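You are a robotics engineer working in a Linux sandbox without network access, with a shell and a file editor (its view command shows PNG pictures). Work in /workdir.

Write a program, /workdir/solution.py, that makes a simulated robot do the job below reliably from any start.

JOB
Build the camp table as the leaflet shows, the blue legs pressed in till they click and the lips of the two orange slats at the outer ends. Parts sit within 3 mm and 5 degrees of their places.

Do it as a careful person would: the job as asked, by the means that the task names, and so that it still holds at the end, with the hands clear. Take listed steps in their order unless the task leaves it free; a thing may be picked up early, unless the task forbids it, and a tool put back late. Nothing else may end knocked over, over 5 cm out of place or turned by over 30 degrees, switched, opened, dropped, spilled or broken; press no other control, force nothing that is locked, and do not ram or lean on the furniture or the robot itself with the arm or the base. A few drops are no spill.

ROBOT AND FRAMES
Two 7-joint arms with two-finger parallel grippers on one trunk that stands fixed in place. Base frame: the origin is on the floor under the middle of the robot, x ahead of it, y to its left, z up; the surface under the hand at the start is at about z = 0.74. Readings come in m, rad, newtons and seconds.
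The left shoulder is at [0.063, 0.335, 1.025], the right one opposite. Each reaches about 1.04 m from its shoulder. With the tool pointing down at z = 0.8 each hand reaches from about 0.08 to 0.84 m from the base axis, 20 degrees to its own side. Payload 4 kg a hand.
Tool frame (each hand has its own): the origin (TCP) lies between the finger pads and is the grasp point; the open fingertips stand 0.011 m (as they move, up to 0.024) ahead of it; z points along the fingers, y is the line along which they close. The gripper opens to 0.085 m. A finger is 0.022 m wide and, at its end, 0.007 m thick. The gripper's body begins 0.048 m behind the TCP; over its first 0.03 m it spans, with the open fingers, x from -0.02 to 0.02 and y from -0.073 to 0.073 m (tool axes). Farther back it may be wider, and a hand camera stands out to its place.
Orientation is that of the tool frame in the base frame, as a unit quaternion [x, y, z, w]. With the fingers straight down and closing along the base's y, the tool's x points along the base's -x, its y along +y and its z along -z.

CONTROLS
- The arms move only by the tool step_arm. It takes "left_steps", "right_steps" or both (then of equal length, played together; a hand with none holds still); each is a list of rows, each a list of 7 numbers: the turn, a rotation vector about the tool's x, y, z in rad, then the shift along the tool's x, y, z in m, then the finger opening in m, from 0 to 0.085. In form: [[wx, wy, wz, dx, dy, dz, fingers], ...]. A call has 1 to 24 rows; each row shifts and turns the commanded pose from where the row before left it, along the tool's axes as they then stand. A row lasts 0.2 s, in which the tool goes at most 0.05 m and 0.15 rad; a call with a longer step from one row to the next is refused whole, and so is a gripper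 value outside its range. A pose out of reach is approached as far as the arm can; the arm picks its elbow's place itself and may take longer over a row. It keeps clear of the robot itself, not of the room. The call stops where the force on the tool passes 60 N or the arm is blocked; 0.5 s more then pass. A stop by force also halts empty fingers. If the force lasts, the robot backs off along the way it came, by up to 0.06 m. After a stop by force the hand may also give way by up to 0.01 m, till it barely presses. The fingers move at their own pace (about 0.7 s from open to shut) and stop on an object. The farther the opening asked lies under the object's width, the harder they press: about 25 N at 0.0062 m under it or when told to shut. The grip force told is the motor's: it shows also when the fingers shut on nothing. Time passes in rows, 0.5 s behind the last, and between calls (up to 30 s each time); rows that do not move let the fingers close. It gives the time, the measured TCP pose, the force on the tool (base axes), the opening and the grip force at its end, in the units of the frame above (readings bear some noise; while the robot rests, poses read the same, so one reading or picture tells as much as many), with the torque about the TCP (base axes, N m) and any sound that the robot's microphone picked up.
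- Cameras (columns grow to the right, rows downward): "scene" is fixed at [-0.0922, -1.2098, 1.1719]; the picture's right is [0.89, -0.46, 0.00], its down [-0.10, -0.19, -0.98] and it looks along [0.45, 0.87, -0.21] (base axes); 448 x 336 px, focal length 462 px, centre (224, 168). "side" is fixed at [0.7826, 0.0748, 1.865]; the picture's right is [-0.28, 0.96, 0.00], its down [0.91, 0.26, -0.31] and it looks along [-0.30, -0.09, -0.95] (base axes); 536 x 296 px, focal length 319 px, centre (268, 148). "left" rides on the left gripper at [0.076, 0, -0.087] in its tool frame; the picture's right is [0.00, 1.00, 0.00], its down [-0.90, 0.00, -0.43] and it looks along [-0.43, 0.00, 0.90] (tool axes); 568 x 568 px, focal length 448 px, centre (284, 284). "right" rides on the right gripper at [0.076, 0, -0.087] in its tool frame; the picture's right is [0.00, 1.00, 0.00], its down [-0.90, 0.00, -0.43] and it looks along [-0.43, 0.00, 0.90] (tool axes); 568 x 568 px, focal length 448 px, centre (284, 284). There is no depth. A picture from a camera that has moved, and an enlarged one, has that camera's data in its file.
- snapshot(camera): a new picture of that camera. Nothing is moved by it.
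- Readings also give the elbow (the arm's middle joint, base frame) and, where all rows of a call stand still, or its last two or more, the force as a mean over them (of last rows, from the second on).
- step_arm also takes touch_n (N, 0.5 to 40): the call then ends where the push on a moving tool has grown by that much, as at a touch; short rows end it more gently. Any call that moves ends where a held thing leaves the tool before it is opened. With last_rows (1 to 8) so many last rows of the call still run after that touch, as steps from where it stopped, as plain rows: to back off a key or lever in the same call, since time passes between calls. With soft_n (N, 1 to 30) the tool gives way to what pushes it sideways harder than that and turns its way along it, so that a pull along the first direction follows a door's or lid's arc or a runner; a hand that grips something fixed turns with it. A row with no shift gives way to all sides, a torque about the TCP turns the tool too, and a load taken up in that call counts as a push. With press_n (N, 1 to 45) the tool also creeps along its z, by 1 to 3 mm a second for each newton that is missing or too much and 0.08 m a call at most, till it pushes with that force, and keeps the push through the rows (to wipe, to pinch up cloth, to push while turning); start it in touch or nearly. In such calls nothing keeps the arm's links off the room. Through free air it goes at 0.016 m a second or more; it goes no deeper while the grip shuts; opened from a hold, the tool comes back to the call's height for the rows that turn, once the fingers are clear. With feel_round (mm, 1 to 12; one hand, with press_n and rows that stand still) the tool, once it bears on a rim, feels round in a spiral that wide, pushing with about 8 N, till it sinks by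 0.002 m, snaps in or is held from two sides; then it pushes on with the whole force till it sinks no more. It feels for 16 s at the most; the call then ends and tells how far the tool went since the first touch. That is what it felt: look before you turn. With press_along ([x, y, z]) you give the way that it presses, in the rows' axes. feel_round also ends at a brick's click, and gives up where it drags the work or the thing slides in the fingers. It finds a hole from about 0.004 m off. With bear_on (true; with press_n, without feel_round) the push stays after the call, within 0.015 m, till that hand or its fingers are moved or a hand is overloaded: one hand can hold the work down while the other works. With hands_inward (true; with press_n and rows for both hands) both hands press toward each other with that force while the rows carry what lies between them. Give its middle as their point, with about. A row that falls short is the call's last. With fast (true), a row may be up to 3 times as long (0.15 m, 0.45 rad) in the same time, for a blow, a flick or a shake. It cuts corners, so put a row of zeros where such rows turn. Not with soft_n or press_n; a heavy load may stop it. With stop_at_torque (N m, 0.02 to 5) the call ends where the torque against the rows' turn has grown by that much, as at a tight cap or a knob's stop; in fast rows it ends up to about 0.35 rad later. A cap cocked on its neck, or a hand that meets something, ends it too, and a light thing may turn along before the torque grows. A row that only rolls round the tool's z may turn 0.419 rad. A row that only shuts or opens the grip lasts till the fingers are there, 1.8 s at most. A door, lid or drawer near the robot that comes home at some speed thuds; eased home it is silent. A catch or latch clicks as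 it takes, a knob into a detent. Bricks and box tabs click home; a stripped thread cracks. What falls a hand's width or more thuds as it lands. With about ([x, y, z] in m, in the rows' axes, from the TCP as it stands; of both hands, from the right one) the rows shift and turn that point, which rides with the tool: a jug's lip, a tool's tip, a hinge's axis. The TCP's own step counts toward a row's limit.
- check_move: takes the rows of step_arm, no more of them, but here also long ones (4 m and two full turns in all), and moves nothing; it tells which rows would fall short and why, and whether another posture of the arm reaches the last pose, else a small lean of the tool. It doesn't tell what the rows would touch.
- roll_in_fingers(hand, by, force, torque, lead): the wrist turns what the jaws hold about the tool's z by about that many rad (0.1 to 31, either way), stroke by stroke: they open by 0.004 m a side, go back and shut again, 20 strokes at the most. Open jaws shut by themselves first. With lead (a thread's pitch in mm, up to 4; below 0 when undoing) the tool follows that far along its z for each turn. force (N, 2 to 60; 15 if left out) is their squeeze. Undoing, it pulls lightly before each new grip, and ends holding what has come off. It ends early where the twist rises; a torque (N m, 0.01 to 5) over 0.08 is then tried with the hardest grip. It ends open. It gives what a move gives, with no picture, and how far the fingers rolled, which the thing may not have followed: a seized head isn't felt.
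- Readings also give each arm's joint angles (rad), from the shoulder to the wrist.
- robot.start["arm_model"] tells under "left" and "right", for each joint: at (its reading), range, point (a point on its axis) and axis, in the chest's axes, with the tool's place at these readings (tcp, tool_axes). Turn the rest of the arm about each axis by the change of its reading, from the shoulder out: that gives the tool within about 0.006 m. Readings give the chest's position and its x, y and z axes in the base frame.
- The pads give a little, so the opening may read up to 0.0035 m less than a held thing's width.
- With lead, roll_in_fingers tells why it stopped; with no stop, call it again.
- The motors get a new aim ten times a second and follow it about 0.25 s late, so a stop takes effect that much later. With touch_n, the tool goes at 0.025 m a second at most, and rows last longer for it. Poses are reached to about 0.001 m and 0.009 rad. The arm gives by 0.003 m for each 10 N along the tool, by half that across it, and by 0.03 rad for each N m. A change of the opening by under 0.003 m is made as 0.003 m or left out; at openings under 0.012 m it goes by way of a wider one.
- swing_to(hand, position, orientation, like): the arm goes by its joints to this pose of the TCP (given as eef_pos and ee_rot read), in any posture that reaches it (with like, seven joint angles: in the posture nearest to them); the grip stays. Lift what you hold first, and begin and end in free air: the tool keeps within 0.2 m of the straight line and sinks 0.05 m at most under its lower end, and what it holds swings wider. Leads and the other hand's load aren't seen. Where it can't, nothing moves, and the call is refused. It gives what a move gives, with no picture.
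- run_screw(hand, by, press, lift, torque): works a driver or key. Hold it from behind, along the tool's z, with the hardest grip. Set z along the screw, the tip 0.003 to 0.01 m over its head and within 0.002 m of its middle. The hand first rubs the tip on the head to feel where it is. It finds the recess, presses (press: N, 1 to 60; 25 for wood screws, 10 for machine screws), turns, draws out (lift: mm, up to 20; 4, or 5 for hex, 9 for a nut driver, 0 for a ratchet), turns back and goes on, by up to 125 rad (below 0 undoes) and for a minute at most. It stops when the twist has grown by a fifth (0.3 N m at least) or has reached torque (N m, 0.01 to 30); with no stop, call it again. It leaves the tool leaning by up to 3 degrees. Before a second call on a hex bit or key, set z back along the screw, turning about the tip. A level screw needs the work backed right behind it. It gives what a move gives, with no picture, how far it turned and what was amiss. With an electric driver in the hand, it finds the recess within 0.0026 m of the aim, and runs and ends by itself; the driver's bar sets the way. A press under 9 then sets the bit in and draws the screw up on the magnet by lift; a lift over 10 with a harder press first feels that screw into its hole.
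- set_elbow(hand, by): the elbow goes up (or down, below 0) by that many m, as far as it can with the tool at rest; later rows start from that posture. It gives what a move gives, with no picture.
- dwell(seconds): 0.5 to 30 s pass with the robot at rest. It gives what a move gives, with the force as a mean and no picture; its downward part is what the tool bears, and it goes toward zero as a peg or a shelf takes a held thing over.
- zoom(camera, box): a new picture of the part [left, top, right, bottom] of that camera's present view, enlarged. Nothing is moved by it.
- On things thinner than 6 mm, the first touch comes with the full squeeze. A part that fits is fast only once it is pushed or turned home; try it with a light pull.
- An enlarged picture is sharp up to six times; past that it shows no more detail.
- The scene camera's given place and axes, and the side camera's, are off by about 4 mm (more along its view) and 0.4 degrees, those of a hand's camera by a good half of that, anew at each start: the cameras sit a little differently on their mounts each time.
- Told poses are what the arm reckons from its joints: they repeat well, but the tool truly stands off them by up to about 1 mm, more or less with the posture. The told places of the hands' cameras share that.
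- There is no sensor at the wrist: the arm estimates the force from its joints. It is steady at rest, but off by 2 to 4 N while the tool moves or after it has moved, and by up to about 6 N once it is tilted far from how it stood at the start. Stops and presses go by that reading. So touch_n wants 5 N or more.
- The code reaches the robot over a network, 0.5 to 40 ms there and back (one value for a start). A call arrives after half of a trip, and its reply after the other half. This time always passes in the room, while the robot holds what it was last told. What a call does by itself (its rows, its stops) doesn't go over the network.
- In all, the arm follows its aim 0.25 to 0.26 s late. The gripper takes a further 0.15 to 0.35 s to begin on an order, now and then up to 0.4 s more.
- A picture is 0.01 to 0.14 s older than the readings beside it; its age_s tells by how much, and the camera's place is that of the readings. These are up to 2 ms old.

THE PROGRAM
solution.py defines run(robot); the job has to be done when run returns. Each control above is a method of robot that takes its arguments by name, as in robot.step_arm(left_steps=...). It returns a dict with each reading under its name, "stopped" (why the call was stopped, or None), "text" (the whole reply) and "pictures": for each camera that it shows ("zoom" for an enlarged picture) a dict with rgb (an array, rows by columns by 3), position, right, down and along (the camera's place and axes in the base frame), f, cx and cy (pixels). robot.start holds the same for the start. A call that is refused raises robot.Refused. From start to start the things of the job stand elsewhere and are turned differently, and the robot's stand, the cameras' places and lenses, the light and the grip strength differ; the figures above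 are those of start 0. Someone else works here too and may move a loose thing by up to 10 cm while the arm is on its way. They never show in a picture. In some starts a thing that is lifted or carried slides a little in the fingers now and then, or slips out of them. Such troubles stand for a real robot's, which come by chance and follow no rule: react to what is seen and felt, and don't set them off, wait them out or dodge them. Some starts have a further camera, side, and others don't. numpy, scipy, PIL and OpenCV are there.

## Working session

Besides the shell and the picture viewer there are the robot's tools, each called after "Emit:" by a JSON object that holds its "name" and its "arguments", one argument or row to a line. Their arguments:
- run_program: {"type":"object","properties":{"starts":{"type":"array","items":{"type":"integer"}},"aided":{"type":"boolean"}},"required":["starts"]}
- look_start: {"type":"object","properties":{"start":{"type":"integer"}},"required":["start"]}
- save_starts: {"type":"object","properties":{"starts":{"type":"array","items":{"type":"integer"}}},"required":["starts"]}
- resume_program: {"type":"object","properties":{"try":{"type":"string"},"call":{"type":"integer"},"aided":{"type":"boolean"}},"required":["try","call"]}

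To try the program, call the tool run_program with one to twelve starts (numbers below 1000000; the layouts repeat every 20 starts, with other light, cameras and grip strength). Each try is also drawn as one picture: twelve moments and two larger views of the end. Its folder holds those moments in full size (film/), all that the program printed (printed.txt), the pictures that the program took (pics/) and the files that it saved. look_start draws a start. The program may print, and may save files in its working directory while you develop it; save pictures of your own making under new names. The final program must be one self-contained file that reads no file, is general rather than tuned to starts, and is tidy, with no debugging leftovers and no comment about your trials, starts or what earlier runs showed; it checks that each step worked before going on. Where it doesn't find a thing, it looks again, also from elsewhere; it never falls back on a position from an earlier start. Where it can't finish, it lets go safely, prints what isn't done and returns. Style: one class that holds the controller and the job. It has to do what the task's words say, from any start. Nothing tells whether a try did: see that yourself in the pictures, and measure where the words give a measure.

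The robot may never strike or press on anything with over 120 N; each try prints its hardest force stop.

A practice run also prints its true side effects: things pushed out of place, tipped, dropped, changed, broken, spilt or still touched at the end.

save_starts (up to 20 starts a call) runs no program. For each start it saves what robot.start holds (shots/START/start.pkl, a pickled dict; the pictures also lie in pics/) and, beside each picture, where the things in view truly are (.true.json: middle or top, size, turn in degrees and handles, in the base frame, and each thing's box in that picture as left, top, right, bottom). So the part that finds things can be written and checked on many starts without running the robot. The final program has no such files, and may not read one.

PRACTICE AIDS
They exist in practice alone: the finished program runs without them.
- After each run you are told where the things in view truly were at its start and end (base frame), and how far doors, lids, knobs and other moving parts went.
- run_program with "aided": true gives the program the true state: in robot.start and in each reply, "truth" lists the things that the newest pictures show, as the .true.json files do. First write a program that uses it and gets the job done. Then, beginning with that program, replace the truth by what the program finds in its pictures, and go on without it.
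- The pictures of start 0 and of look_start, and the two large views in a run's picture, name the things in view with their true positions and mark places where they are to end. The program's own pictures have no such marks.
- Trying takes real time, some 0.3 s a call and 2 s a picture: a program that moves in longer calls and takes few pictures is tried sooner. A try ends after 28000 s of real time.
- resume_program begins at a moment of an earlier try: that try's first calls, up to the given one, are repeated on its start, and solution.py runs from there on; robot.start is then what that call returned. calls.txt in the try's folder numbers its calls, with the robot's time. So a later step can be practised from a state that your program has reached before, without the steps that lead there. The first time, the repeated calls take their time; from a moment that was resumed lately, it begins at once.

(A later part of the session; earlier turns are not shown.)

```bash
cd /workdir; ls; wc -l src/*.py; cat src/a_geometry.py src/b_vision.py
```

```text
dev.py
devdrop.py
devtail.py
dry.py
lg.sh
mk.sh
mkd.sh
mont.py
old
ov.py
pic.py
pics
q.sh
replay.py
runs
shots
solution.py
src
start0
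t1.py
t2.py
t3.py
t_base.py
tmp
truth.py
vt.py
   335 src/a_geometry.py
   412 src/b_vision.py
   182 src/c_plan.py
   237 src/d1_moving.py
   113 src/d2_looking.py
   204 src/d3_finding.py
   204 src/d4_places.py
   165 src/d5_handling.py
   268 src/d6_job.py
  2120 total
"""Builds the camp table with two arms, guided by the two hand cameras.

Every part is a small 3-D model whose edges are fitted to the pictures. Poses
are 4 x 4 matrices in the base frame; lengths are in metres.
"""
import itertools
from contextlib import suppress
from functools import lru_cache
from types import SimpleNamespace

import cv2
import numpy as np
from scipy import ndimage
from scipy.spatial import ConvexHull
from scipy.spatial.transform import Rotation

HANDS = ("left", "right")
SLATS = ("bamboo", "orange")
SPINE, SKIDS, RAILS = ("spine", 0), [("skid", 1), ("skid", -1)], [("rail", -1), ("rail", 1)]
UP = np.array([0.0, 0.0, 1.0])
DEG = np.pi / 180
MM = 0.001

# Measures of the kit.
SKID_AT = 0.105          # skid from the spine's middle
SOCKET_AT = 0.070        # socket from the skid's middle
PEG_PITCH = 0.042
LEG_FOOT = -0.008        # a clicked leg's foot over the skid's axis
RAIL_OVER_FOOT = 0.089   # a seated rail's axis over the leg's foot
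SLAT_OVER_RAIL = 0.015
MAT_THICKNESS = 0.015
RACK_HEIGHT = 0.008      # a stored slat's underside over the mat
CUP_HEIGHT = 0.010       # a stored leg's foot over the mat

# How far off its place a part is lined up, and the two strokes that bring it in.
STROKES = {"skid": (0.028, 0.013, 0.017), "leg": (0.026, 0.012, 0.014),
           "rail": (0.023, 0.013, 0.010), "slat": (0.018, 0.0102, 0.0)}
# How far off (mm) and askew (degrees) a part may look while it can only be in its place.
SLACK = {"spine": ((12, 12, 3.5), 6), "skid": ((4, 24, 3.5), 6), "leg": ((5, 5, 4.5), 4),
         "rail": ((5, 5, 3.5), 2.5), "slat": ((5, 5, 3.5), 3)}


# ---------------------------------------------------------------- poses

def first(items):
    return items[0]


def shift(x=0.0, y=0.0, z=0.0):
    pose = np.eye(4)
    pose[:3, 3] = x, y, z
    return pose


def turn(axis, angle):
    pose = np.eye(4)
    pose[:3, :3] = Rotation.from_euler(axis, angle).as_matrix()
    return pose


def nudge(delta):
    """The pose of a shift and a rotation vector."""
    pose = shift(*delta[:3])
    pose[:3, :3] = Rotation.from_rotvec(delta[3:]).as_matrix()
    return pose


def inverse(pose):
    return np.linalg.inv(pose)


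def apply(pose, points):
    return points @ pose[:3, :3].T + pose[:3, 3]


def moved(pose, offset):
    return shift(*offset) @ pose


def unit(vectors):
    return vectors / (np.linalg.norm(vectors, axis=-1, keepdims=True) + 1e-12)


def wrap(angle, period=2 * np.pi):
    return (angle + period / 2) % period - period / 2


def heading(pose):
    return np.arctan2(pose[1, 0], pose[0, 0])


def distance(a, b):
    return np.linalg.norm(a[:3, 3] - b[:3, 3])


def angle_between(a, b):
    return Rotation.from_matrix(a[:3, :3].T @ b[:3, :3]).magnitude()


def level(pose):
    """The upright frame with the same place and heading."""
    return shift(*pose[:3, 3]) @ turn("z", heading(pose))


def pointing_down(place, yaw, lean=0.0):
    """A tool pose with its camera toward yaw, the fingers leaning that way."""
    return shift(*place) @ turn("z", yaw) @ turn("y", -lean) @ turn("x", np.pi)


# ---------------------------------------------------------------- shapes

def block(x, y, z, paint="plain"):
    """A box, from its (low, high) ranges or half sizes."""
    spans = [np.sort(s) if np.ndim(s) else (-s, s) for s in (x, y, z)]
    corners = np.array(list(itertools.product(*spans))) * MM
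    edges = [(a, b) for a, b in itertools.combinations(corners, 2) if np.sum(a != b) == 1]
    return SimpleNamespace(corners=corners, edges=edges, rings=[], cones=[], paint=paint)


def post(x, z, radii, paint="plain"):
    """An upright cylinder or cone."""
    rings = [np.array([x, height, radius]) * MM for height, radius in zip(z, radii)]
    corners = np.vstack([ring_points(ring, 12)[0] for ring in rings])
    return SimpleNamespace(corners=corners, edges=[], rings=rings, cones=[rings], paint=paint)


def hull(corners, edges=()):
    corners = np.array(corners, float) * MM
    return SimpleNamespace(corners=corners, edges=[corners[list(e)] for e in edges],
                           rings=[], cones=[], paint="plain")


def ring_points(ring, count):
    x, z, radius = ring
    a = (np.arange(count) + 0.5) * 2 * np.pi / count
    zero = np.zeros(count)
    return (np.c_[x + radius * np.cos(a), radius * np.sin(a), zero + z],
            np.c_[-np.sin(a), np.cos(a), zero])


def line_points(a, b, spacing=1.5 * MM, most=40):
    count = int(np.clip(np.linalg.norm(b - a) / spacing, 3, most))
    along = (np.arange(count)[:, None] + 0.5) / count
    return a + along * (b - a), np.tile(unit(b - a), (count, 1))


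def skin_points(surface, spacing):
    """Points spread over a convex hull's triangles."""
    points = []
    for a, b, c in surface.points[surface.simplices]:
        n = int(max(np.linalg.norm(d) for d in (a - b, b - c, c - a)) / spacing) + 1
        points += [(i * a + j * b + (n - i - j) * c) / n
                   for i in range(n + 1) for j in range(n + 1 - i)]
    points = np.array(points)
    return points[np.unique(np.round(points / (0.6 * spacing)), axis=0, return_index=True)[1]]


def make_shape(solids, rims=(), lines=(), spacing=5 * MM):
    """Joins convex solids, the rims of round holes and further lines into a model."""
    hulls = [ConvexHull(s.corners) for s in solids]
    rings = [r for s in solids for r in s.rings] + [np.array(r) * MM for r in rims]
    edges = [e for s in solids for e in s.edges] + [np.array(e) * MM for e in lines]
    samples = [line_points(a, b) for a, b in edges]
    samples += [ring_points(r, int(np.clip(r[2] / (0.25 * MM), 10, 32))) for r in rings]
    samples = samples or [(np.zeros((0, 3)), np.zeros((0, 3)))]
    skins = [skin_points(h, spacing) for h in hulls]
    corners = np.vstack([s.corners for s in solids])
    return SimpleNamespace(
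        planes=[np.unique(np.round(h.equations, 6), axis=0) for h in hulls],
        points=np.vstack([p for p, _ in samples]), tangents=np.vstack([t for _, t in samples]),
        cones=[c for s in solids for c in s.cones], corners=corners,
        solids=[s.corners for s in solids],
        skin=np.vstack(skins + [corners]), radius=np.linalg.norm(corners, axis=1).max(),
        paint=np.concatenate([[s.paint] * len(k) for s, k in zip(solids, skins)]))


def spine_shape():
    solids = [block(24.6, 21.6, 11.6)]
    for side in (-1, 1):
        solids += [block((side * 24.6, side * 94), 8.8, 8.8),
                   block((side * 94, side * 114.5), 6, 6)]
    return make_shape(solids)


def skid_shape():
    solids, rims, mouth = [block(14, 11, 12)], [], []
    for side in (-1, 1):
        solids += [block((side * 14, side * 62), 8.8, (-11.8, 9.8)),
                   post(side * 70, (-12, 12), (12, 12))]
        rims.append((side * 70, 12, 8.5))
        square = [(x, side * 11, z) for x, z in ((-7.5, -7.5), (7.5, -7.5), (7.5, 7.5), (-7.5, 7.5))]
        mouth += [(square[i - 1], square[i]) for i in range(4)]
    return make_shape(solids, rims, mouth)


def leg_shape():
    return make_shape([post(0, (0, 74), (7, 7), "blue"), post(0, (74, 80), (7.5, 7.5)),
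                       post(0, (80, 92), (5, 5)), post(0, (92, 97), (5, 2.8))])


def rail_shape():
    solids = [block(146, 9, 9)]
    for x in range(-126, 127, 42):
        solids += [post(x, (9, 16.5), (4.1, 4.1)), post(x, (16.5, 21), (4.1, 2.2))]
    return make_shape(solids, [(x, z, 5.4) for x in (-105, 105) for z in (-9, 9)])


def slat_shape(lip):
    solids = [block(95, 19, 6, "warm")] + [block(95, (14, 19), (6, 15), "warm")] * lip
    return make_shape(solids, [(x, z, 4.6) for x in (-70, 70) for z in (-6, 6)])


def fingertip(opening):
    """How far the fingertips stand ahead of the TCP."""
    return np.sqrt(0.05715 ** 2 - (opening / 2 - 0.0049) ** 2) - 0.0327


def pads(opening_mm):
    """The two pads with their rounded ends, and those of their edges that show well."""
    h, t = opening_mm / 2, fingertip(opening_mm * MM) / MM
    w, r, rear, end = 10.9, 4.9, t - 37.5, t - 0.2
    corner = [(w - r + r * np.cos(a), end - r + r * np.sin(a)) for a in (0, 0.6, 1.1, np.pi / 2)]
    section = [(side * x, z) for side in (-1, 1) for x, z in [(w, rear)] + corner]
    solids, lines = [], []
    for side in (-1, 1):
        face, rubber, back = side * h, side * (h + 1.5), side * (h + 6.6)
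        solids.append(hull([(x, y, z) for x, z in section for y in (face, back)]))
        lines += [((x, y, rear), (x, y, end - r))
                  for x, y in ((-w, face), (w, face), (w, rubber), (w, back))]
        lines += [((r - w, face, end), (w - r, face, end)), ((-w, face, rear), (w, face, rear))]
        lines += [((x, face, z), (x, back, z)) for x, z in ((w, rear), corner[1])]
    return solids, lines


def fingers(opening_mm):
    h, t = opening_mm / 2, fingertip(opening_mm * MM) / MM
    sections = [(11, [(h + 6, t - 4), (h + 13.2, t - 7), (h + 13.2, t - 24), (h + 6, t - 24)]),
                (11, [(h + 6, t - 24), (h + 13.2, t - 24), (h + 20, t - 40), (h + 6, t - 40)]),
                (14, [(h, t - 37), (h + 19, t - 32), (h + 30, t - 47), (h + 2, t - 66)]),
                (20, [(h + 1, t - 52), (h + 26, t - 42), (62 + h / 4, -70), (62 + h / 4, -97),
                      (min(h + 1, 20), -97)])]
    return pads(opening_mm)[0] + [
        hull([(x, side * y, z) for x in (-half_width, half_width) for y, z in section])
        for side in (-1, 1) for half_width, section in sections]


def pads_shape(opening_mm):
    solids, lines = pads(opening_mm)
    return make_shape(solids, lines=lines)


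@lru_cache(maxsize=None)
def fingers_shape(opening_mm):
    return make_shape(fingers(opening_mm), spacing=50 * MM)


@lru_cache(maxsize=None)
def hand_shape(opening_mm):
    """The gripper with its camera and wrist, in the tool's frame."""
    return make_shape(fingers(opening_mm) + [
        block(20, 40, (-100, -48)), block((-55, 40), 38, (-125, -85)),
        block((40, 98), 14, (-122, -85)), block((-40, 78), 46, (-180, -125)),
        block(44, 44, (-310, -180))], spacing=7 * MM)


SHAPES = {"spine": spine_shape(), "skid": skid_shape(), "leg": leg_shape(), "rail": rail_shape(),
          "bamboo": slat_shape(lip=False), "orange": slat_shape(lip=True)}
LEG_TOP = make_shape([post(0, (72, 97), (9, 7))], spacing=40 * MM)
MOUTHS = make_shape([hull(block(82, 12, 12).corners / MM)], [(-70, 12, 8.5), (70, 12, 8.5)], spacing=40 * MM)
LEAFLET = make_shape(
    [hull([(x, y, z) for y in (-210, 210) for x, z in ((0, 4), (150, 266), (192, 0))],
          [(0, 1), (3, 4), (0, 3), (1, 4)])], spacing=40 * MM)
MAT = make_shape([block(165, 440, (-MAT_THICKNESS / MM, 0))], spacing=1)
RACK = make_shape([block(53, 24, (0, 8))], spacing=40 * MM)
CUP = make_shape([block(28, 22, (0, 10)), post(0, (10, 28), (12, 12))], spacing=40 * MM)
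SITE = make_shape([block(148, 82, (-12, 125))], spacing=20 * MM)


def body(shape, pose):
    return SimpleNamespace(shape=shape, pose=pose)


def new_part(kind, pose):
    return SimpleNamespace(kind=kind, shape=SHAPES[kind], pose=pose, pressed=False)


def skin_of(thing):
    return apply(thing.pose, thing.shape.skin)


def stands(part):
    return part.kind == "leg" and part.pose[2, 2] > 0.8


def among(thing, things):
    return any(thing is other for other in things)


def solids_of(thing):
    """The planes of a body's convex solids, and where each solid's planes begin."""
    groups = thing.shape.planes
    return np.vstack(groups) @ inverse(thing.pose), np.cumsum([0] + [len(g) for g in groups[:-1]])


def gap(points, solids):
    """A lower bound of the distance from the points to the solids."""
    planes, starts = solids
    depth = points @ planes[:, :3].T + planes[:, 3]
    return np.maximum.reduceat(depth, starts, axis=1).min()


def clearance(points, things, beyond=0.04):
    """How far the points stay from the things, told up to a limit."""
    least = beyond
    for thing in things:
        local, corners = apply(inverse(thing.pose), points), thing.shape.corners
        near = ((local > corners.min(axis=0) - least) & (local < corners.max(axis=0) + least)).all(axis=1)
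        if near.any():
            least = min(least, gap(points[near], solids_of(thing)))
        if least <= 0:
            break
    return least


def hidden(points, eye, solids):
    """Which points the solids hide from the eye."""
    planes, starts = solids
    here = points @ planes[:, :3].T + planes[:, 3] + 0.3 * MM
    there = planes[:, :3] @ eye + planes[:, 3] + 0.3 * MM
    cross = here / (here - there + 1e-12)
    enter = np.where(here > 0, np.where(there > 0, 2.0, cross), 0.0)
    leave = np.where((here <= 0) & (there > 0), cross, 1.0)
    return (np.maximum.reduceat(enter, starts, axis=1)
            < np.minimum.reduceat(leave, starts, axis=1)).any(axis=1)


# ---------------------------------------------------------------- pictures

def blurred(image, sigma):
    return cv2.GaussianBlur(image, (0, 0), sigma)


def camera_pose(picture):
    pose = shift(*picture["position"])
    axes = np.array([picture[k] for k in ("right", "down", "along")], float).T
    pose[:3, :3] = Rotation.from_matrix(axes).as_matrix()
    return pose


def ramp(values, low, high):
    return np.clip((values - low) / (high - low), 0, 1)


def find_edges(rgb):
    """The colour gradients, their noise floor, and the sharp edges as doubled angles."""
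    smooth = blurred(rgb, 0.8)
    gx, gy = (cv2.Sobel(smooth, cv2.CV_32F, dx, 1 - dx, scale=1 / 8) for dx in (1, 0))
    cos, sin = (gx * gx - gy * gy).mean(axis=2), (2 * gx * gy).mean(axis=2)
    slope = np.hypot(cos, sin) ** 0.5
    floor = 1.5 * np.median(slope) + 0.012 * blurred(rgb.mean(axis=2), 3) + 0.05
    ridge = np.maximum(slope - blurred(slope, 2.5), 0)
    strength = ridge ** 2 / (ridge ** 2 + floor ** 2) / (slope ** 2 + 1e-6)
    return gx, gy, floor, np.dstack([cos * strength, sin * strength])


def tones(rgb):
    """The logarithms of red and green, and how warm and how greenish each pixel is."""
    red, green, blue = np.moveaxis(np.log(blurred(np.float32(rgb), 1.0) + 4), 2, 0)
    return red, green, red - blue, green - (red + blue) / 2


def colour_cast(pictures):
    """A camera's excess of warmth and of green, going by the mat: the coolest green that abounds."""
    _, green, warmth, tint = tones(np.vstack([picture["rgb"] for picture in pictures]))
    mat = (tint > 0.045) & (tint < 0.16) & (green > np.log(70)) & (green < np.log(235))
    counts, bounds = np.histogram(warmth[mat], np.arange(-0.6, 0.2, 0.02))
    mat &= np.abs(warmth - bounds[np.argmax(counts > 0.4 * counts.max()) + 1]) < 0.08
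< truncated lines 416-500 >
... points and with the frame."""
    pixels, depth = project(view, points)
    axes = view.pose[:3, :3].T
    lens = (view.f * axes[None, :2] - (pixels - view.centre)[:, :, None] * axes[2]) / depth[:, None, None]
    lever = points - frame[:3, 3]
    motion = np.stack([np.broadcast_to(a, lever.shape) for a in frame[:3, :3].T]
                      + [np.cross(a, lever) for a in frame[:3, :3].T], axis=2)
    return SimpleNamespace(view=view, pixels=pixels, lens=lens, motion=lens @ motion)


def outline(view, bodies, others, frame):
    """The trace of the bodies' visible edges, with their normals in the picture."""
    points, tangents = map(np.vstack, zip(*(edge_points(b, view.eye) for b in bodies)))
    seen = in_sight(view, points, [*bodies, *others, *view.cover])
    seen &= np.linalg.norm(np.cross(unit(points - view.eye), tangents), axis=1) > 0.25
    trace = trace_of(view, points[seen], frame)
    trace.normals = unit(np.einsum("nij,nj->ni", trace.lens, tangents[seen]))[:, ::-1] * (1, -1)
    return trace


def blue_ends(view, leg, others, frame):
    """A trace across the two ends of a leg's blue body; its signs tell where it should be blue."""
    heights = np.r_[-22.5:23:3, 60.5:82:3] * MM
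    facing = unit(apply(inverse(leg.pose), view.eye) * (1, 1, 0))
    points = apply(leg.pose, 0.007 * facing + np.outer(heights, UP))
    trace = trace_of(view, points, frame)
    trace.signs = np.where((heights > 0) & (heights < 0.074), 1, -1) * in_sight(view, points, [*others, *view.cover])
    return trace


def trial_pixels(trace, deltas):
    return trace.pixels + (deltas @ trace.motion.reshape(-1, 6).T).reshape(len(deltas), -1, 2)


def edge_agreement(trace, deltas, sigma):
    """Summed edge strength under an outline, for each trial motion."""
    field = sample(edge_field(trace.view, sigma), trial_pixels(trace, deltas))
    nx, ny = trace.normals.T.astype(np.float32)
    return np.clip(field[..., 0] * (nx * nx - ny * ny) + field[..., 1] * (2 * nx * ny), 0, 1).sum(axis=1)


def edge_offsets(trace, reach):
    """How far along each normal the nearest clear edge lies, and how clear it is."""
    steps = np.arange(-reach - 0.5, reach + 0.6, 0.5)
    pixels = trace.pixels[:, None] + steps[:, None] * trace.normals[:, None]
    gx, gy = (sample(gradient, pixels) for gradient in trace.view.gradients)
    nx, ny = (n[:, None, None] for n in trace.normals.T)
    across = np.sqrt(((gx * nx + gy * ny) ** 2).mean(axis=2))
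    along = np.sqrt(((gx * ny - gy * nx) ** 2).mean(axis=2))
    floor = 1.5 * sample(trace.view.floor, trace.pixels[:, None])
    middle, before, after = across[:, 1:-1], across[:, :-2], across[:, 2:]
    clear = np.maximum(middle - along[:, 1:-1], 0) ** 2
    clear = clear / (clear + floor ** 2) * ((middle >= before) & (middle > after))
    offset = steps[1:-1] + 0.25 * (after - before) / np.maximum(2 * middle - before - after, 1e-6)
    best = np.argmax(clear * np.exp(-0.5 * (steps[1:-1] / reach) ** 2), axis=1)
    rows = np.arange(len(best))
    return np.clip(offset[rows, best], -reach, reach), clear[rows, best]


def fit(bodies, views, spread, frame, others=(), bare_leg=False):
    """Finds the rigid motion that lays the bodies' edges on those in the views.

    spread gives the doubt about shift (mm) and turn (degrees) along the frame's
    axes. A bare leg is also held to its blue colour. The result has the motion,
    the share of edge points that found an edge, and their number.
    """
    spread = np.maximum(spread, 1e-3) * np.repeat([MM, DEG], 3)
    prior = np.diag(spread ** -2.0)
    random = np.random.default_rng(0)

    def motion(delta):
        return frame @ nudge(delta) @ inverse(frame)

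    def traces(delta):
        placed = [body(b.shape, motion(delta) @ b.pose) for b in bodies]
        found = [outline(v, placed, others, frame @ shift(*delta[:3])) for v in views]
        return [t for t in found if len(t.pixels) >= 8]

    def across(found):
        return np.vstack([np.einsum("ni,nij->nj", t.normals, t.motion) for t in found])

    best, elite = np.zeros(6), np.zeros((1, 6))
    found = traces(best)
    if not found:
        return SimpleNamespace(motion=np.eye(4), share=0.0, count=0)
    ends = [blue_ends(view, bodies[0], others, frame) for view in views if bare_leg]
    doubt = np.sqrt(np.mean((across(found) * spread) ** 2) * 6)
    levels = [s for s in (6, 4, 2.5, 1.5) if s < 0.45 * doubt] + [1.0, 0.7]
    for index, sigma in enumerate(levels):
        slopes = across(found)
        scatter = np.linalg.inv(prior * 2 + slopes.T @ slopes / len(slopes) / (0.7 * sigma) ** 2)
        for repeat in range(2):
            if index == repeat == 0:
                trials = random.normal(size=(1500, 6)) * spread
            else:
                trials = (elite[random.integers(len(elite), size=300)]
                          + random.normal(size=(300, 6)) @ np.linalg.cholesky(scatter).T)
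            trials = np.vstack([elite, trials])
            score = sum(edge_agreement(t, trials - best, sigma) for t in found) / len(slopes)
            score += 0.04 / len(views) * sum(sample(t.view.paints["blue"], trial_pixels(t, trials)) @ t.signs
                                             for t in ends)
            score -= 0.002 * ((trials / spread) ** 2).sum(axis=1)
            elite = trials[np.argsort(-score)[:max(6, 24 - 6 * index)]]
        best = elite[0]
        found = traces(best) or found
    for reach in (2.5, 2.0, 1.5):
        slopes = across(found)
        offset, clear = map(np.concatenate, zip(*(edge_offsets(t, reach) for t in found)))
        step = np.zeros(6)
        for _ in range(4):
            weight = 0.5 * clear / (1 + ((offset - slopes @ step) / 0.7) ** 2)
            step = np.linalg.solve(prior + (slopes.T * weight) @ slopes,
                                   (slopes.T * weight) @ offset - prior @ best)
        share = np.mean(clear * np.exp(-0.5 * (offset - slopes @ step) ** 2))
        best = best + step
        found = traces(best) or found
    return SimpleNamespace(motion=motion(best), share=share, count=len(slopes))


def paint_share(part, views, others=(), paint=None):
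    """The share of a part's visible surface that shows its colour, or that paint."""
    skin = part.shape.skin[:len(part.shape.paint):2]
    within = skin * (0.97, 0.7, 0.8)
    if part.kind == "leg":
        skin = skin[(skin[:, 2] > 0.025) & (skin[:, 2] < 0.07)]
        within, others = skin * (0.4, 0.4, 1), [*others, body(LEG_TOP, part.pose)]
    skin, within, values = apply(part.pose, skin), apply(part.pose, within), []
    for view in views:
        seen = in_sight(view, skin, [part]) & in_sight(view, within, [*others, *view.cover])
        if seen.any():
            pixels = project(view, within[seen])[0]
            values.append(sample(view.paints[paint or part.shape.paint[0]], pixels[:, None]).ravel())
    return float(np.concatenate(values).mean()) if values else 0.0


# ---------------------------------------------------------------- searching

CELL = 3 * MM


def uncovered(view, blockers):
    """A mask of the pixels that neither the fingers nor the blockers take up."""
    mask = np.ones(view.size[::-1], np.uint8)
    for thing in [*view.cover, *blockers]:
        for corners in thing.shape.solids:
            pixels, depth = project(view, apply(thing.pose, corners))
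            if depth.min() > 0.01:
                cv2.fillConvexPoly(mask, cv2.convexHull(np.round(pixels).astype(np.int32)), 0)
    return cv2.erode(mask, np.ones((5, 5), np.uint8))


def make_chart(views, area, height, blockers=()):
    """Paints and edges of all views, laid on the level plane at that height.

    area is (x0, x1, y0, y1); rows run along y and columns along x.
    """
    size = [int((high - low) / CELL) for low, high in (area[:2], area[2:])]
    x, y = np.meshgrid(*(low + (np.arange(2 * n) - 0.5) * CELL / 2 for low, n in zip(area[::2], size)))
    total, layers = 1e-3, {}
    for view in views:
        pixels = project(view, np.dstack([x, y, np.full_like(x, height)]))[0].astype(np.float32)
        weight = sample(packed(uncovered(view, blockers)), pixels) * inside(view, pixels)
        rgb = cv2.remap(np.float32(view.rgb), pixels, None, cv2.INTER_LINEAR, borderMode=cv2.BORDER_REFLECT)
        cos, sin = np.moveaxis(find_edges(rgb)[3], 2, 0)
        values = {name: sample(view.paints[name], pixels) for name in ("plain", "mat", "warm")}
        for name, value in {**values, "cos": cos, "sin": sin}.items():
            layers[name] = layers.get(name, 0) + value * weight
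        total = total + weight
    layers = {name: cv2.resize((layer / total).astype(np.float32), size, interpolation=cv2.INTER_AREA)
              for name, layer in layers.items()}
    return SimpleNamespace(layers=layers, origin=np.array(area[::2]))


def stencil(boxes, rings=(), around=8, contrast=1.0):
    """Sample points (mm) of a plan view: weights for the paint, and edges with directions."""
    boxes = np.array(boxes, float)
    low, high = boxes[:, ::2].min(axis=0) - around, boxes[:, 1::2].max(axis=0) + around
    grid = np.stack(np.meshgrid(*map(np.arange, low, high + 1, (2, 2))), axis=2).reshape(-1, 2)
    outside = np.maximum(boxes[:, ::2] - grid[:, None], grid[:, None] - boxes[:, 1::2]).max(axis=2).min(axis=1)
    within, beside = outside < -1, (outside > 2) & (outside <= around)
    samples = [ring_points((x, 0, radius), 24) for x, radius in rings]
    for x0, x1, y0, y1 in boxes:
        corners = np.array([(x0, y0, 0), (x1, y0, 0), (x1, y1, 0), (x0, y1, 0)])
        samples += [line_points(corners[i - 1], corners[i], 1.0, 60) for i in range(4)]
    tangents = np.vstack([t for _, t in samples])
    return SimpleNamespace(
        area=grid * MM, weights=within / within.sum() - contrast * beside / beside.sum(),
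        edge=np.vstack([p for p, _ in samples])[:, :2] * MM,
        normals=np.arctan2(tangents[:, 0], -tangents[:, 1]))


SLAT_STENCIL = stencil([(-95, 95, -19, 19)], [(-70, 4.6), (70, 4.6)], contrast=0.3)
STENCILS = {
    "spine": (stencil([(-114, -25, -9, 9), (-25, 25, -19, 19), (25, 114, -9, 9)]), "plain"),
    "skid": (stencil([(-82, 82, -10, 10)], [(-70, 8.5), (70, 8.5)], around=12), "plain"),
    "rail": (stencil([(-146, 146, -9, 9)], around=12), "plain"),
    "bamboo": (SLAT_STENCIL, "warm"), "orange": (SLAT_STENCIL, "warm"),
    "mat": (stencil([(-165, 165, -440, 440)], around=20), "mat"),
    "leaflet": (stencil([(0, 30, -210, 210)], around=14, contrast=1.5), "plain")}


def splat(points, weights, yaw):
    half = int(np.linalg.norm(points, axis=1).max() / CELL) + 1
    cells = np.round(points @ turn("z", yaw)[:2, :2].T / CELL).astype(int) + half
    kernel = np.zeros((2 * half + 1, 2 * half + 1), np.float32)
    np.add.at(kernel, (cells[:, 1], cells[:, 0]), weights)
    return kernel


def peaks(score, count, least):
    rows, columns = np.nonzero((score == ndimage.maximum_filter(score, 9)) & (score > least))
    order = np.argsort(-score[rows, columns])[:count]
    return zip(rows[order], columns[order])


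def match(chart, kind, count, yaws=np.arange(-90, 90, 3) * DEG):
    """The likeliest (x, y, yaw) of a lying thing of that kind."""
    shape, paint = STENCILS[kind]
    layers = [chart.layers[paint]] + [blurred(chart.layers[k], 0.7) for k in ("cos", "sin")]
    scores = []
    for yaw in yaws:
        doubled = 2 * (shape.normals + yaw)
        kernels = [splat(shape.area, shape.weights, yaw)]
        kernels += [splat(shape.edge, 4 * f(doubled) / len(doubled), yaw) for f in (np.cos, np.sin)]
        scores.append(sum(cv2.filter2D(layer, -1, kernel, borderType=cv2.BORDER_CONSTANT)
                          for layer, kernel in zip(layers, kernels)))
    best, score = np.argmax(scores, axis=0), np.max(scores, axis=0)
    return [(*(chart.origin + CELL * np.array([column, row])), yaws[best[row, column]])
            for row, column in peaks(score, count, 0.5)]


def match_standing(views, area, foot, blockers, count):
    """The likeliest (x, y) of upright legs whose feet are at that height."""
    x, y = np.meshgrid(np.arange(*area[:2], CELL), np.arange(*area[2:], CELL))
    total, votes = 0.0, 0.5
    for view in views:
        mask = uncovered(view, blockers)
        for height in np.arange(0.03, 0.095, 0.01):
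            pixels = project(view, np.dstack([x, y, np.full_like(x, foot + height)]))[0]
            shown = view.paints["plain"] // 2 + view.paints["blue"] * (height < 0.074)
            total = total + sample(shown * mask[..., None], pixels)
            votes = votes + sample(packed(mask), pixels)
    score = blurred(total / votes, 1.0)
    return [(x[cell], y[cell]) for cell in peaks(score, count, 0.45)]


def match_fallen(views, area, floor, known, count):
    """The likeliest middles and directions of the blue bodies of legs that lie or lean anywhere."""
    maps = [packed(blurred(view.paints["blue"][..., 0] * uncovered(view, known) / np.float32(256), 2.5))
            for view in views]
    masks = [packed(uncovered(view, known)) for view in views]

    def blueness(points, weigh):
        return sum(weigh(view) * (sample(blue, pixels) - 0.3 * sample(mask, pixels))
                   for view, blue, mask in zip(views, maps, masks) for pixels in project(view, points)[:1])

    def seen_length(view):
        return np.linalg.norm(np.cross(trials[:, 3:], unit(trials[:, :3] - view.eye)), axis=1)[:, None]

    x, y = np.meshgrid(np.arange(*area[:2], CELL), np.arange(*area[2:], CELL))
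    heights = np.arange(0.0, 0.15, 0.01)
    volume = np.array([blueness(np.dstack([x, y, np.full_like(x, floor + z)]), lambda _: 1 - z) for z in heights])
    random, along, found = np.random.default_rng(0), np.linspace(-0.035, 0.035, 11)[:, None], []
    for cell in peaks(volume.max(axis=0), count, 0.4):
        elite = np.array([[x[cell], y[cell], floor + heights[np.argmax(volume[:, *cell])], 0, 0, 0]])
        for scatter in (1, 0.5, 0.3, 0.2, 0.1, 0.05):
            trials = elite[random.integers(len(elite), size=1500)]
            trials += scatter * random.normal(size=trials.shape) * np.repeat([0.012, 0.7], 3)
            trials[:, 3:] = unit(trials[:, 3:])
            points = trials[:, None, :3] + along * trials[:, None, 3:]
            low = points[..., 2].min(axis=1) - floor
            score = blueness(points, seen_length).mean(axis=1) - 2 * low + 50 * np.minimum(low + 0.01, 0)
            elite = trials[np.argsort(-score)[:int(5 + 40 * scatter)]]
        if all(np.linalg.norm(elite[0, :3] - middle) > 0.01 for middle, _ in found):
            found.append((elite[0, :3], elite[0, 3:]))
    return found


def share_within(points, thing):
    """The share of the points that lie in a body's bounding box."""
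    local, corners = apply(inverse(thing.pose), points), thing.shape.corners
    return ((local > corners.min(axis=0) - 3 * MM) & (local < corners.max(axis=0) + 3 * MM)).all(axis=1).mean()


def distance_map(free):
    return cv2.distanceTransform(free.astype(np.uint8), cv2.DIST_L2, 5) * CELL
```

```bash
cd /workdir; sed -n 1,105p src/b_vision.py; cat src/c_plan.py
```

```text
# ---------------------------------------------------------------- pictures

def blurred(image, sigma):
    return cv2.GaussianBlur(image, (0, 0), sigma)


def camera_pose(picture):
    pose = shift(*picture["position"])
    axes = np.array([picture[k] for k in ("right", "down", "along")], float).T
    pose[:3, :3] = Rotation.from_matrix(axes).as_matrix()
    return pose


def ramp(values, low, high):
    return np.clip((values - low) / (high - low), 0, 1)


def find_edges(rgb):
    """The colour gradients, their noise floor, and the sharp edges as doubled angles."""
    smooth = blurred(rgb, 0.8)
    gx, gy = (cv2.Sobel(smooth, cv2.CV_32F, dx, 1 - dx, scale=1 / 8) for dx in (1, 0))
    cos, sin = (gx * gx - gy * gy).mean(axis=2), (2 * gx * gy).mean(axis=2)
    slope = np.hypot(cos, sin) ** 0.5
    floor = 1.5 * np.median(slope) + 0.012 * blurred(rgb.mean(axis=2), 3) + 0.05
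    ridge = np.maximum(slope - blurred(slope, 2.5), 0)
    strength = ridge ** 2 / (ridge ** 2 + floor ** 2) / (slope ** 2 + 1e-6)
    return gx, gy, floor, np.dstack([cos * strength, sin * strength])


def tones(rgb):
    """The logarithms of red and green, and how warm and how greenish each pixel is."""
    red, green, blue = np.moveaxis(np.log(blurred(np.float32(rgb), 1.0) + 4), 2, 0)
    return red, green, red - blue, green - (red + blue) / 2


def colour_cast(pictures):
    """A camera's excess of warmth and of green, going by the mat: the coolest green that abounds."""
    _, green, warmth, tint = tones(np.vstack([picture["rgb"] for picture in pictures]))
    mat = (tint > 0.045) & (tint < 0.16) & (green > np.log(70)) & (green < np.log(235))
    counts, bounds = np.histogram(warmth[mat], np.arange(-0.6, 0.2, 0.02))
    mat &= np.abs(warmth - bounds[np.argmax(counts > 0.4 * counts.max()) + 1]) < 0.08
    return (np.median(warmth[mat]) + 0.10, np.median(tint[mat]) - 0.10) if mat.mean() > 0.02 else (0, 0)


def find_paints(rgb, cast):
    """How well each pixel suits each colour."""
    red, green, warmth, tint = tones(rgb)
    glare = ramp(red, np.log(239), np.log(256))
    warmth, tint = warmth - (1 - glare) * cast[0], tint - (1 - glare) * cast[1]
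    warm, cold = ramp(warmth + 0.04 * glare, 0.08, 0.20), ramp(warmth, -0.15, -0.32)
    greenish = ramp(tint, 0.025, 0.065)
    orange = ramp(tint / np.maximum(warmth, 0.1), 0.14, 0.05)
    white = 0.7 * ramp(green, np.log(230), np.log(250)) * glare
    return {"plain": (1 - warm) * (1 - greenish), "mat": (1 - warm) * greenish * (1 - glare),
            "blue": cold, "warm": np.maximum(warm, white), "orange": np.maximum(warm * orange, white),
            "bamboo": np.maximum(warm * (1 - orange), white)}


def packed(image):
    """The image in fixed point, to save memory; sample() reads it."""
    return np.round(np.atleast_3d(image) * np.float32(256)).astype(np.int16)


def sample(image, pixels):
    """Bilinear values of a packed image at a two-dimensional array of pixels."""
    values = cv2.remap(image, pixels.astype(np.float32), None, cv2.INTER_LINEAR)
    return values * np.float32(1 / 256)


def make_view(picture, pose, cover=(), cast=(0, 0)):
    """Prepares a picture taken from the camera pose; cover is what rides in front of it."""
    rgb = np.asarray(picture["rgb"], np.float32)
    gx, gy, floor, edges = map(packed, find_edges(rgb))
    return SimpleNamespace(
        rgb=rgb.astype(np.uint8), pose=pose, eye=pose[:3, 3], f=picture["f"], cover=list(cover),
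        centre=np.array([picture["cx"], picture["cy"]]) - 0.5, size=np.array(rgb.shape[1::-1]),
        gradients=(gx, gy), floor=floor, edges={0: edges},
        paints={name: packed(paint) for name, paint in find_paints(rgb, cast).items()})


def edge_field(view, sigma):
    """Edge strength times the doubled edge angle's cosine and sine, spread by sigma."""
    if sigma not in view.edges:
        view.edges[sigma] = packed(blurred(view.edges[0] * np.float32(max(1.0, 0.85 * sigma) / 256), sigma))
    return view.edges[sigma]


def project(view, points):
    local = (points - view.eye) @ view.pose[:3, :3]
    depth = np.maximum(local[..., 2], 1e-3)
    return local[..., :2] / depth[..., None] * view.f + view.centre, depth


def inside(view, pixels, margin=3):
    return ((pixels >= margin) & (pixels < view.size - 1 - margin)).all(axis=-1)


def edge_points(thing, eye):
    """Points and tangents of a body's edges, with the outlines of its round solids."""
    shape = thing.shape
    samples = [(shape.points, shape.tangents)]
    seen_from = apply(inverse(thing.pose), eye)
    for (x, z0, r0), (_, z1, r1) in shape.cones:
        dx, dy = seen_from[0] - x, seen_from[1]

# ---------------------------------------------------------------- reach and grasps

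UPPER_ARM, FOREARM, WRIST_TO_TCP = 0.421, 0.314, 0.3095
NEAREST, FARTHEST = 0.262, 0.722     # from shoulder to wrist
HALF_TURN = turn("z", np.pi)
QUARTER_ROLLS = [turn("x", quarters * np.pi / 2) for quarters in (1, 2, 3)]
# The turns of a part that are easily taken for one another.
RIVALS = {"orange": [HALF_TURN], "spine": QUARTER_ROLLS[:1], "skid": QUARTER_ROLLS[::2], "rail": QUARTER_ROLLS}


def wrist(tool):
    return tool[:3, 3] - WRIST_TO_TCP * tool[:3, 2]


def strain(shoulder, tool):
    """How awkward a tool pose is for an arm with its elbow up; infinite out of reach."""
    to_wrist = wrist(tool) - shoulder
    span, off_trunk = np.linalg.norm(to_wrist), np.hypot(*wrist(tool)[:2])
    if not NEAREST <= span <= FARTHEST + 0.006 or to_wrist[0] < 0.1 or off_trunk < 0.23:
        return np.inf
    out = to_wrist / span
    ahead = (span ** 2 + FOREARM ** 2 - UPPER_ARM ** 2) / (2 * span * FOREARM)
    forearm = ahead * out - np.sqrt(1 - ahead ** 2) * unit(UP - out[2] * out)
    bend = np.arccos(forearm @ tool[:3, 2])
    roll = abs(np.arctan2(forearm @ tool[:3, 1], forearm @ tool[:3, 0]))
    if not 0.25 < bend < 1.95 or roll > 2.98:
        return np.inf
    return (0.2 * roll + 3 * ramp(roll, 2.4, 3.0) + 2 * ramp(span, 0.68, 0.73)
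            + 2 * ramp(span, 0.29, 0.25) + 2 * ramp(bend, 0.5, 0.25) + ramp(bend, 1.75, 1.95)
            + 2 * ramp(off_trunk, 0.29, 0.23))


def within_reach(shoulder, tool):
    """The pose, shifted level toward or away from the shoulder as far as the arm needs."""
    to_wrist = wrist(tool) - shoulder
    flat = np.hypot(*to_wrist[:2])
    limits = np.sqrt(np.maximum(np.array([NEAREST + 0.01, FARTHEST]) ** 2 - to_wrist[2] ** 2, 0.02))
    return moved(tool, (*(to_wrist[:2] * (np.clip(flat, *limits) / flat - 1)), 0))


def between(shoulder, start, goal, step, turn_step=0.13):
    """Poses from start to goal; the hand turns the way that keeps the wrist off its stop."""
    def split(tool):
        axis = np.cross(tool[:3, 2], UP)
        swing = unit(axis) * np.arctan2(np.linalg.norm(axis), -tool[2, 2])
        upright = nudge([0, 0, 0, *-swing]) @ tool
        bearing = np.arctan2(*(wrist(tool) - shoulder)[1::-1])
        return np.r_[tool[:3, 3], swing, bearing + wrap(heading(upright) - bearing)]

    a, b = split(start), split(goal)
    if angle_between(start, goal) < 0.3:
        b[6] = a[6] + wrap(b[6] - a[6])
    change = b - a
    count = int(max(np.linalg.norm(change[:3]) / step,
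                    (np.linalg.norm(change[3:6]) + abs(change[6])) / turn_step)) + 1
    poses = []
    for c in a + change * np.arange(1, count + 1)[:, None] / count:
        poses.append(shift(*c[:3]) @ nudge([0, 0, 0, *c[3:6]]) @ pointing_down((0, 0, 0), c[6]))
    return poses


def grasp(tool, width, cost, spare=0.020, askew=np.eye(4)):
    """A way to hold a part, in the part's frame.

    The hand comes to the approach pose with that opening; a part met askew
    rolls square to the pads as they shut, and the tool pose is how it is then held.
    """
    return SimpleNamespace(tool=tool, approach=askew @ tool, width=width, opening=width + spare, cost=cost)


def bar_grasps(frame, places, leans, rolls=(0,), spares=(20, 8)):
    """Grasps across a bar along the frame's x; places are (x, width, depth under the axis, cost)."""
    found = []
    for (x, width, depth, cost), lean, yaw in itertools.product(places, leans, (0, np.pi)):
        tip, angle = fingertip(width * MM), lean * DEG
        lowest = (tip - 5.1 * MM) * np.cos(angle) + 6 * MM * abs(np.sin(angle)) + 4.9 * MM
        tool = pointing_down((-(tip - 8 * MM) * np.sin(angle), 0, lowest - depth * MM), 0, angle)
        tool = frame @ shift(x * MM) @ turn("z", yaw) @ tool
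        found += [grasp(tool, width * MM, cost + abs(lean) / 25 + abs(roll) / 5 + 16 / spare - 0.8,
                        spare * MM, frame @ turn("x", roll * DEG) @ inverse(frame))
                  for roll in rolls for spare in spares]
    return found


def side_toward(direction):
    """How many quarter turns about a part's long axis lead from its top to that direction."""
    return int(np.round(np.arctan2(-direction[1], direction[2]) / (np.pi / 2))) % 4


def wrong_side(kind, direction):
    """Tells if that direction, in a part's axes, is not one that may be up in the table."""
    return kind != "leg" and side_toward(direction) not in ((0, 2) if kind in ("spine", "bamboo") else (0,))


@lru_cache(maxsize=None)
def grasps_from(kind, quarters, cramped=False):
    """The grasps of a long part from the side that is up after so many quarter turns."""
    sideways, leans = quarters % 2, (0, -15, 15, -30, 30, -42, 42)
    if kind == "spine":
        places = [(0, 24 if sideways else 44, 8, 0)] + [(x, 18, 7, 1.5) for x in (-60, -42, 42, 60)]
    elif kind == "skid":
        places = [(x, 22 if sideways else 18, 8, abs(x) / 40) for x in (-42, -32, 32, 42)]
    elif kind == "rail":
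        places = [(x, 18, 6.5, (x / 50) ** 2) for x in range(-84, 85, 21) if x % 42 or not sideways]
    elif sideways:
        places = [(x, 12, 0, abs(x) / 40) for x in (-40, 0, 40)]
    else:
        places, leans = [(x, 38, 1, abs(x) / 20) for x in (-40, -20, 0, 20, 40)], (0, -12, 12)
    frame = turn("x", quarters * np.pi / 2)
    if not cramped:
        return bar_grasps(frame, places, leans)
    if kind not in SLATS:
        places += [(x, width, depth - 9, cost + 4.5) for x, width, depth, cost in places]
    return bar_grasps(frame, places, leans, (0, -5, 5, -11, 11), (20, 8, 4.5))


@lru_cache(maxsize=None)
def leg_grasps(standing):
    if standing:
        return [grasp(pointing_down((0, 0, 0.059), yaw * DEG, lean * DEG), 0.014, abs(lean) / 15)
                for yaw in range(0, 360, 30) for lean in (0, -12, 12, -24, 24, 36)]
    frame, spares = turn("y", -np.pi / 2), (20, 8, 4.5)
    steep = bar_grasps(frame, [(55, 14, 4.5, 0), (45, 14, 4.5, 0.5)], (-55, -45, -37, 37, 45, 55), spares=spares)
    places = [(x, 14, depth, abs(x - 40) / 20 + (4.5 - depth) / 2) for x in (10, 25, 40, 55) for depth in (4.5, 2)]
    return [g for g in steep if g.tool[2, 2] < 0] + bar_grasps(frame, places, (0, -20, 20), spares=spares)


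def grasps_of(part, cramped=False):
    if part.kind == "leg":
        return leg_grasps(stands(part))
    return grasps_from(part.kind, side_toward(part.pose[2]), cramped)


def alike(kind):
    """The turns of a part that leave it looking the same."""
    if kind == "leg":
        return [turn("z", yaw * DEG) for yaw in range(0, 360, 30)]
    if kind == "orange":
        return [np.eye(4)]
    rolls = (0, np.pi) if kind in ("spine", "bamboo") else (0,)
    return [turn("x", roll) @ flip for roll in rolls for flip in (np.eye(4), HALF_TURN)]


def ways_to_lie(kind):
    """A part's turns in which it can lie along x."""
    if kind == "leg":
        return [flip @ shift(-0.037) @ turn("y", np.pi / 2) for flip in (np.eye(4), HALF_TURN)]
    rolls = {"spine": (0, 1), "bamboo": (0, 1), "skid": (0, 1, 3)}.get(kind, (0, 1, 2, 3))
    flips = (np.eye(4), HALF_TURN) if kind == "orange" else (np.eye(4),)
    return [flip @ turn("x", roll * np.pi / 2) for roll in rolls for flip in flips]


def spanning(a, b):
    """The upright frame midway between two points, its x from a to b."""
    return shift(*(a + b) / 2) @ turn("z", np.arctan2(*(b - a)[1::-1]))


def long_axis(kind, pose):
    return pose[:3, 2 if kind == "leg" else 0]


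def misfit(kind, pose, goal):
    """A part's shift from its goal in the goal's axes, and its turn from it."""
    offset = (inverse(goal) @ pose)[:3, 3]
    if kind == "leg":
        return offset, np.arccos(min(1.0, pose[:3, 2] @ goal[:3, 2]))
    return offset, min(angle_between(pose @ same, goal) for same in alike(kind))


def parents(key):
    """The slots whose parts carry the part of this slot."""
    kind, index = key
    if kind == "spine":
        return []
    if kind == "skid":
        return [("spine", 0)]
    if kind == "leg":
        return [("skid", index[0])]
    if kind == "rail":
        return [("leg", (side, index)) for side in (-1, 1)]
    return [("rail", -1), ("rail", 1)]
```

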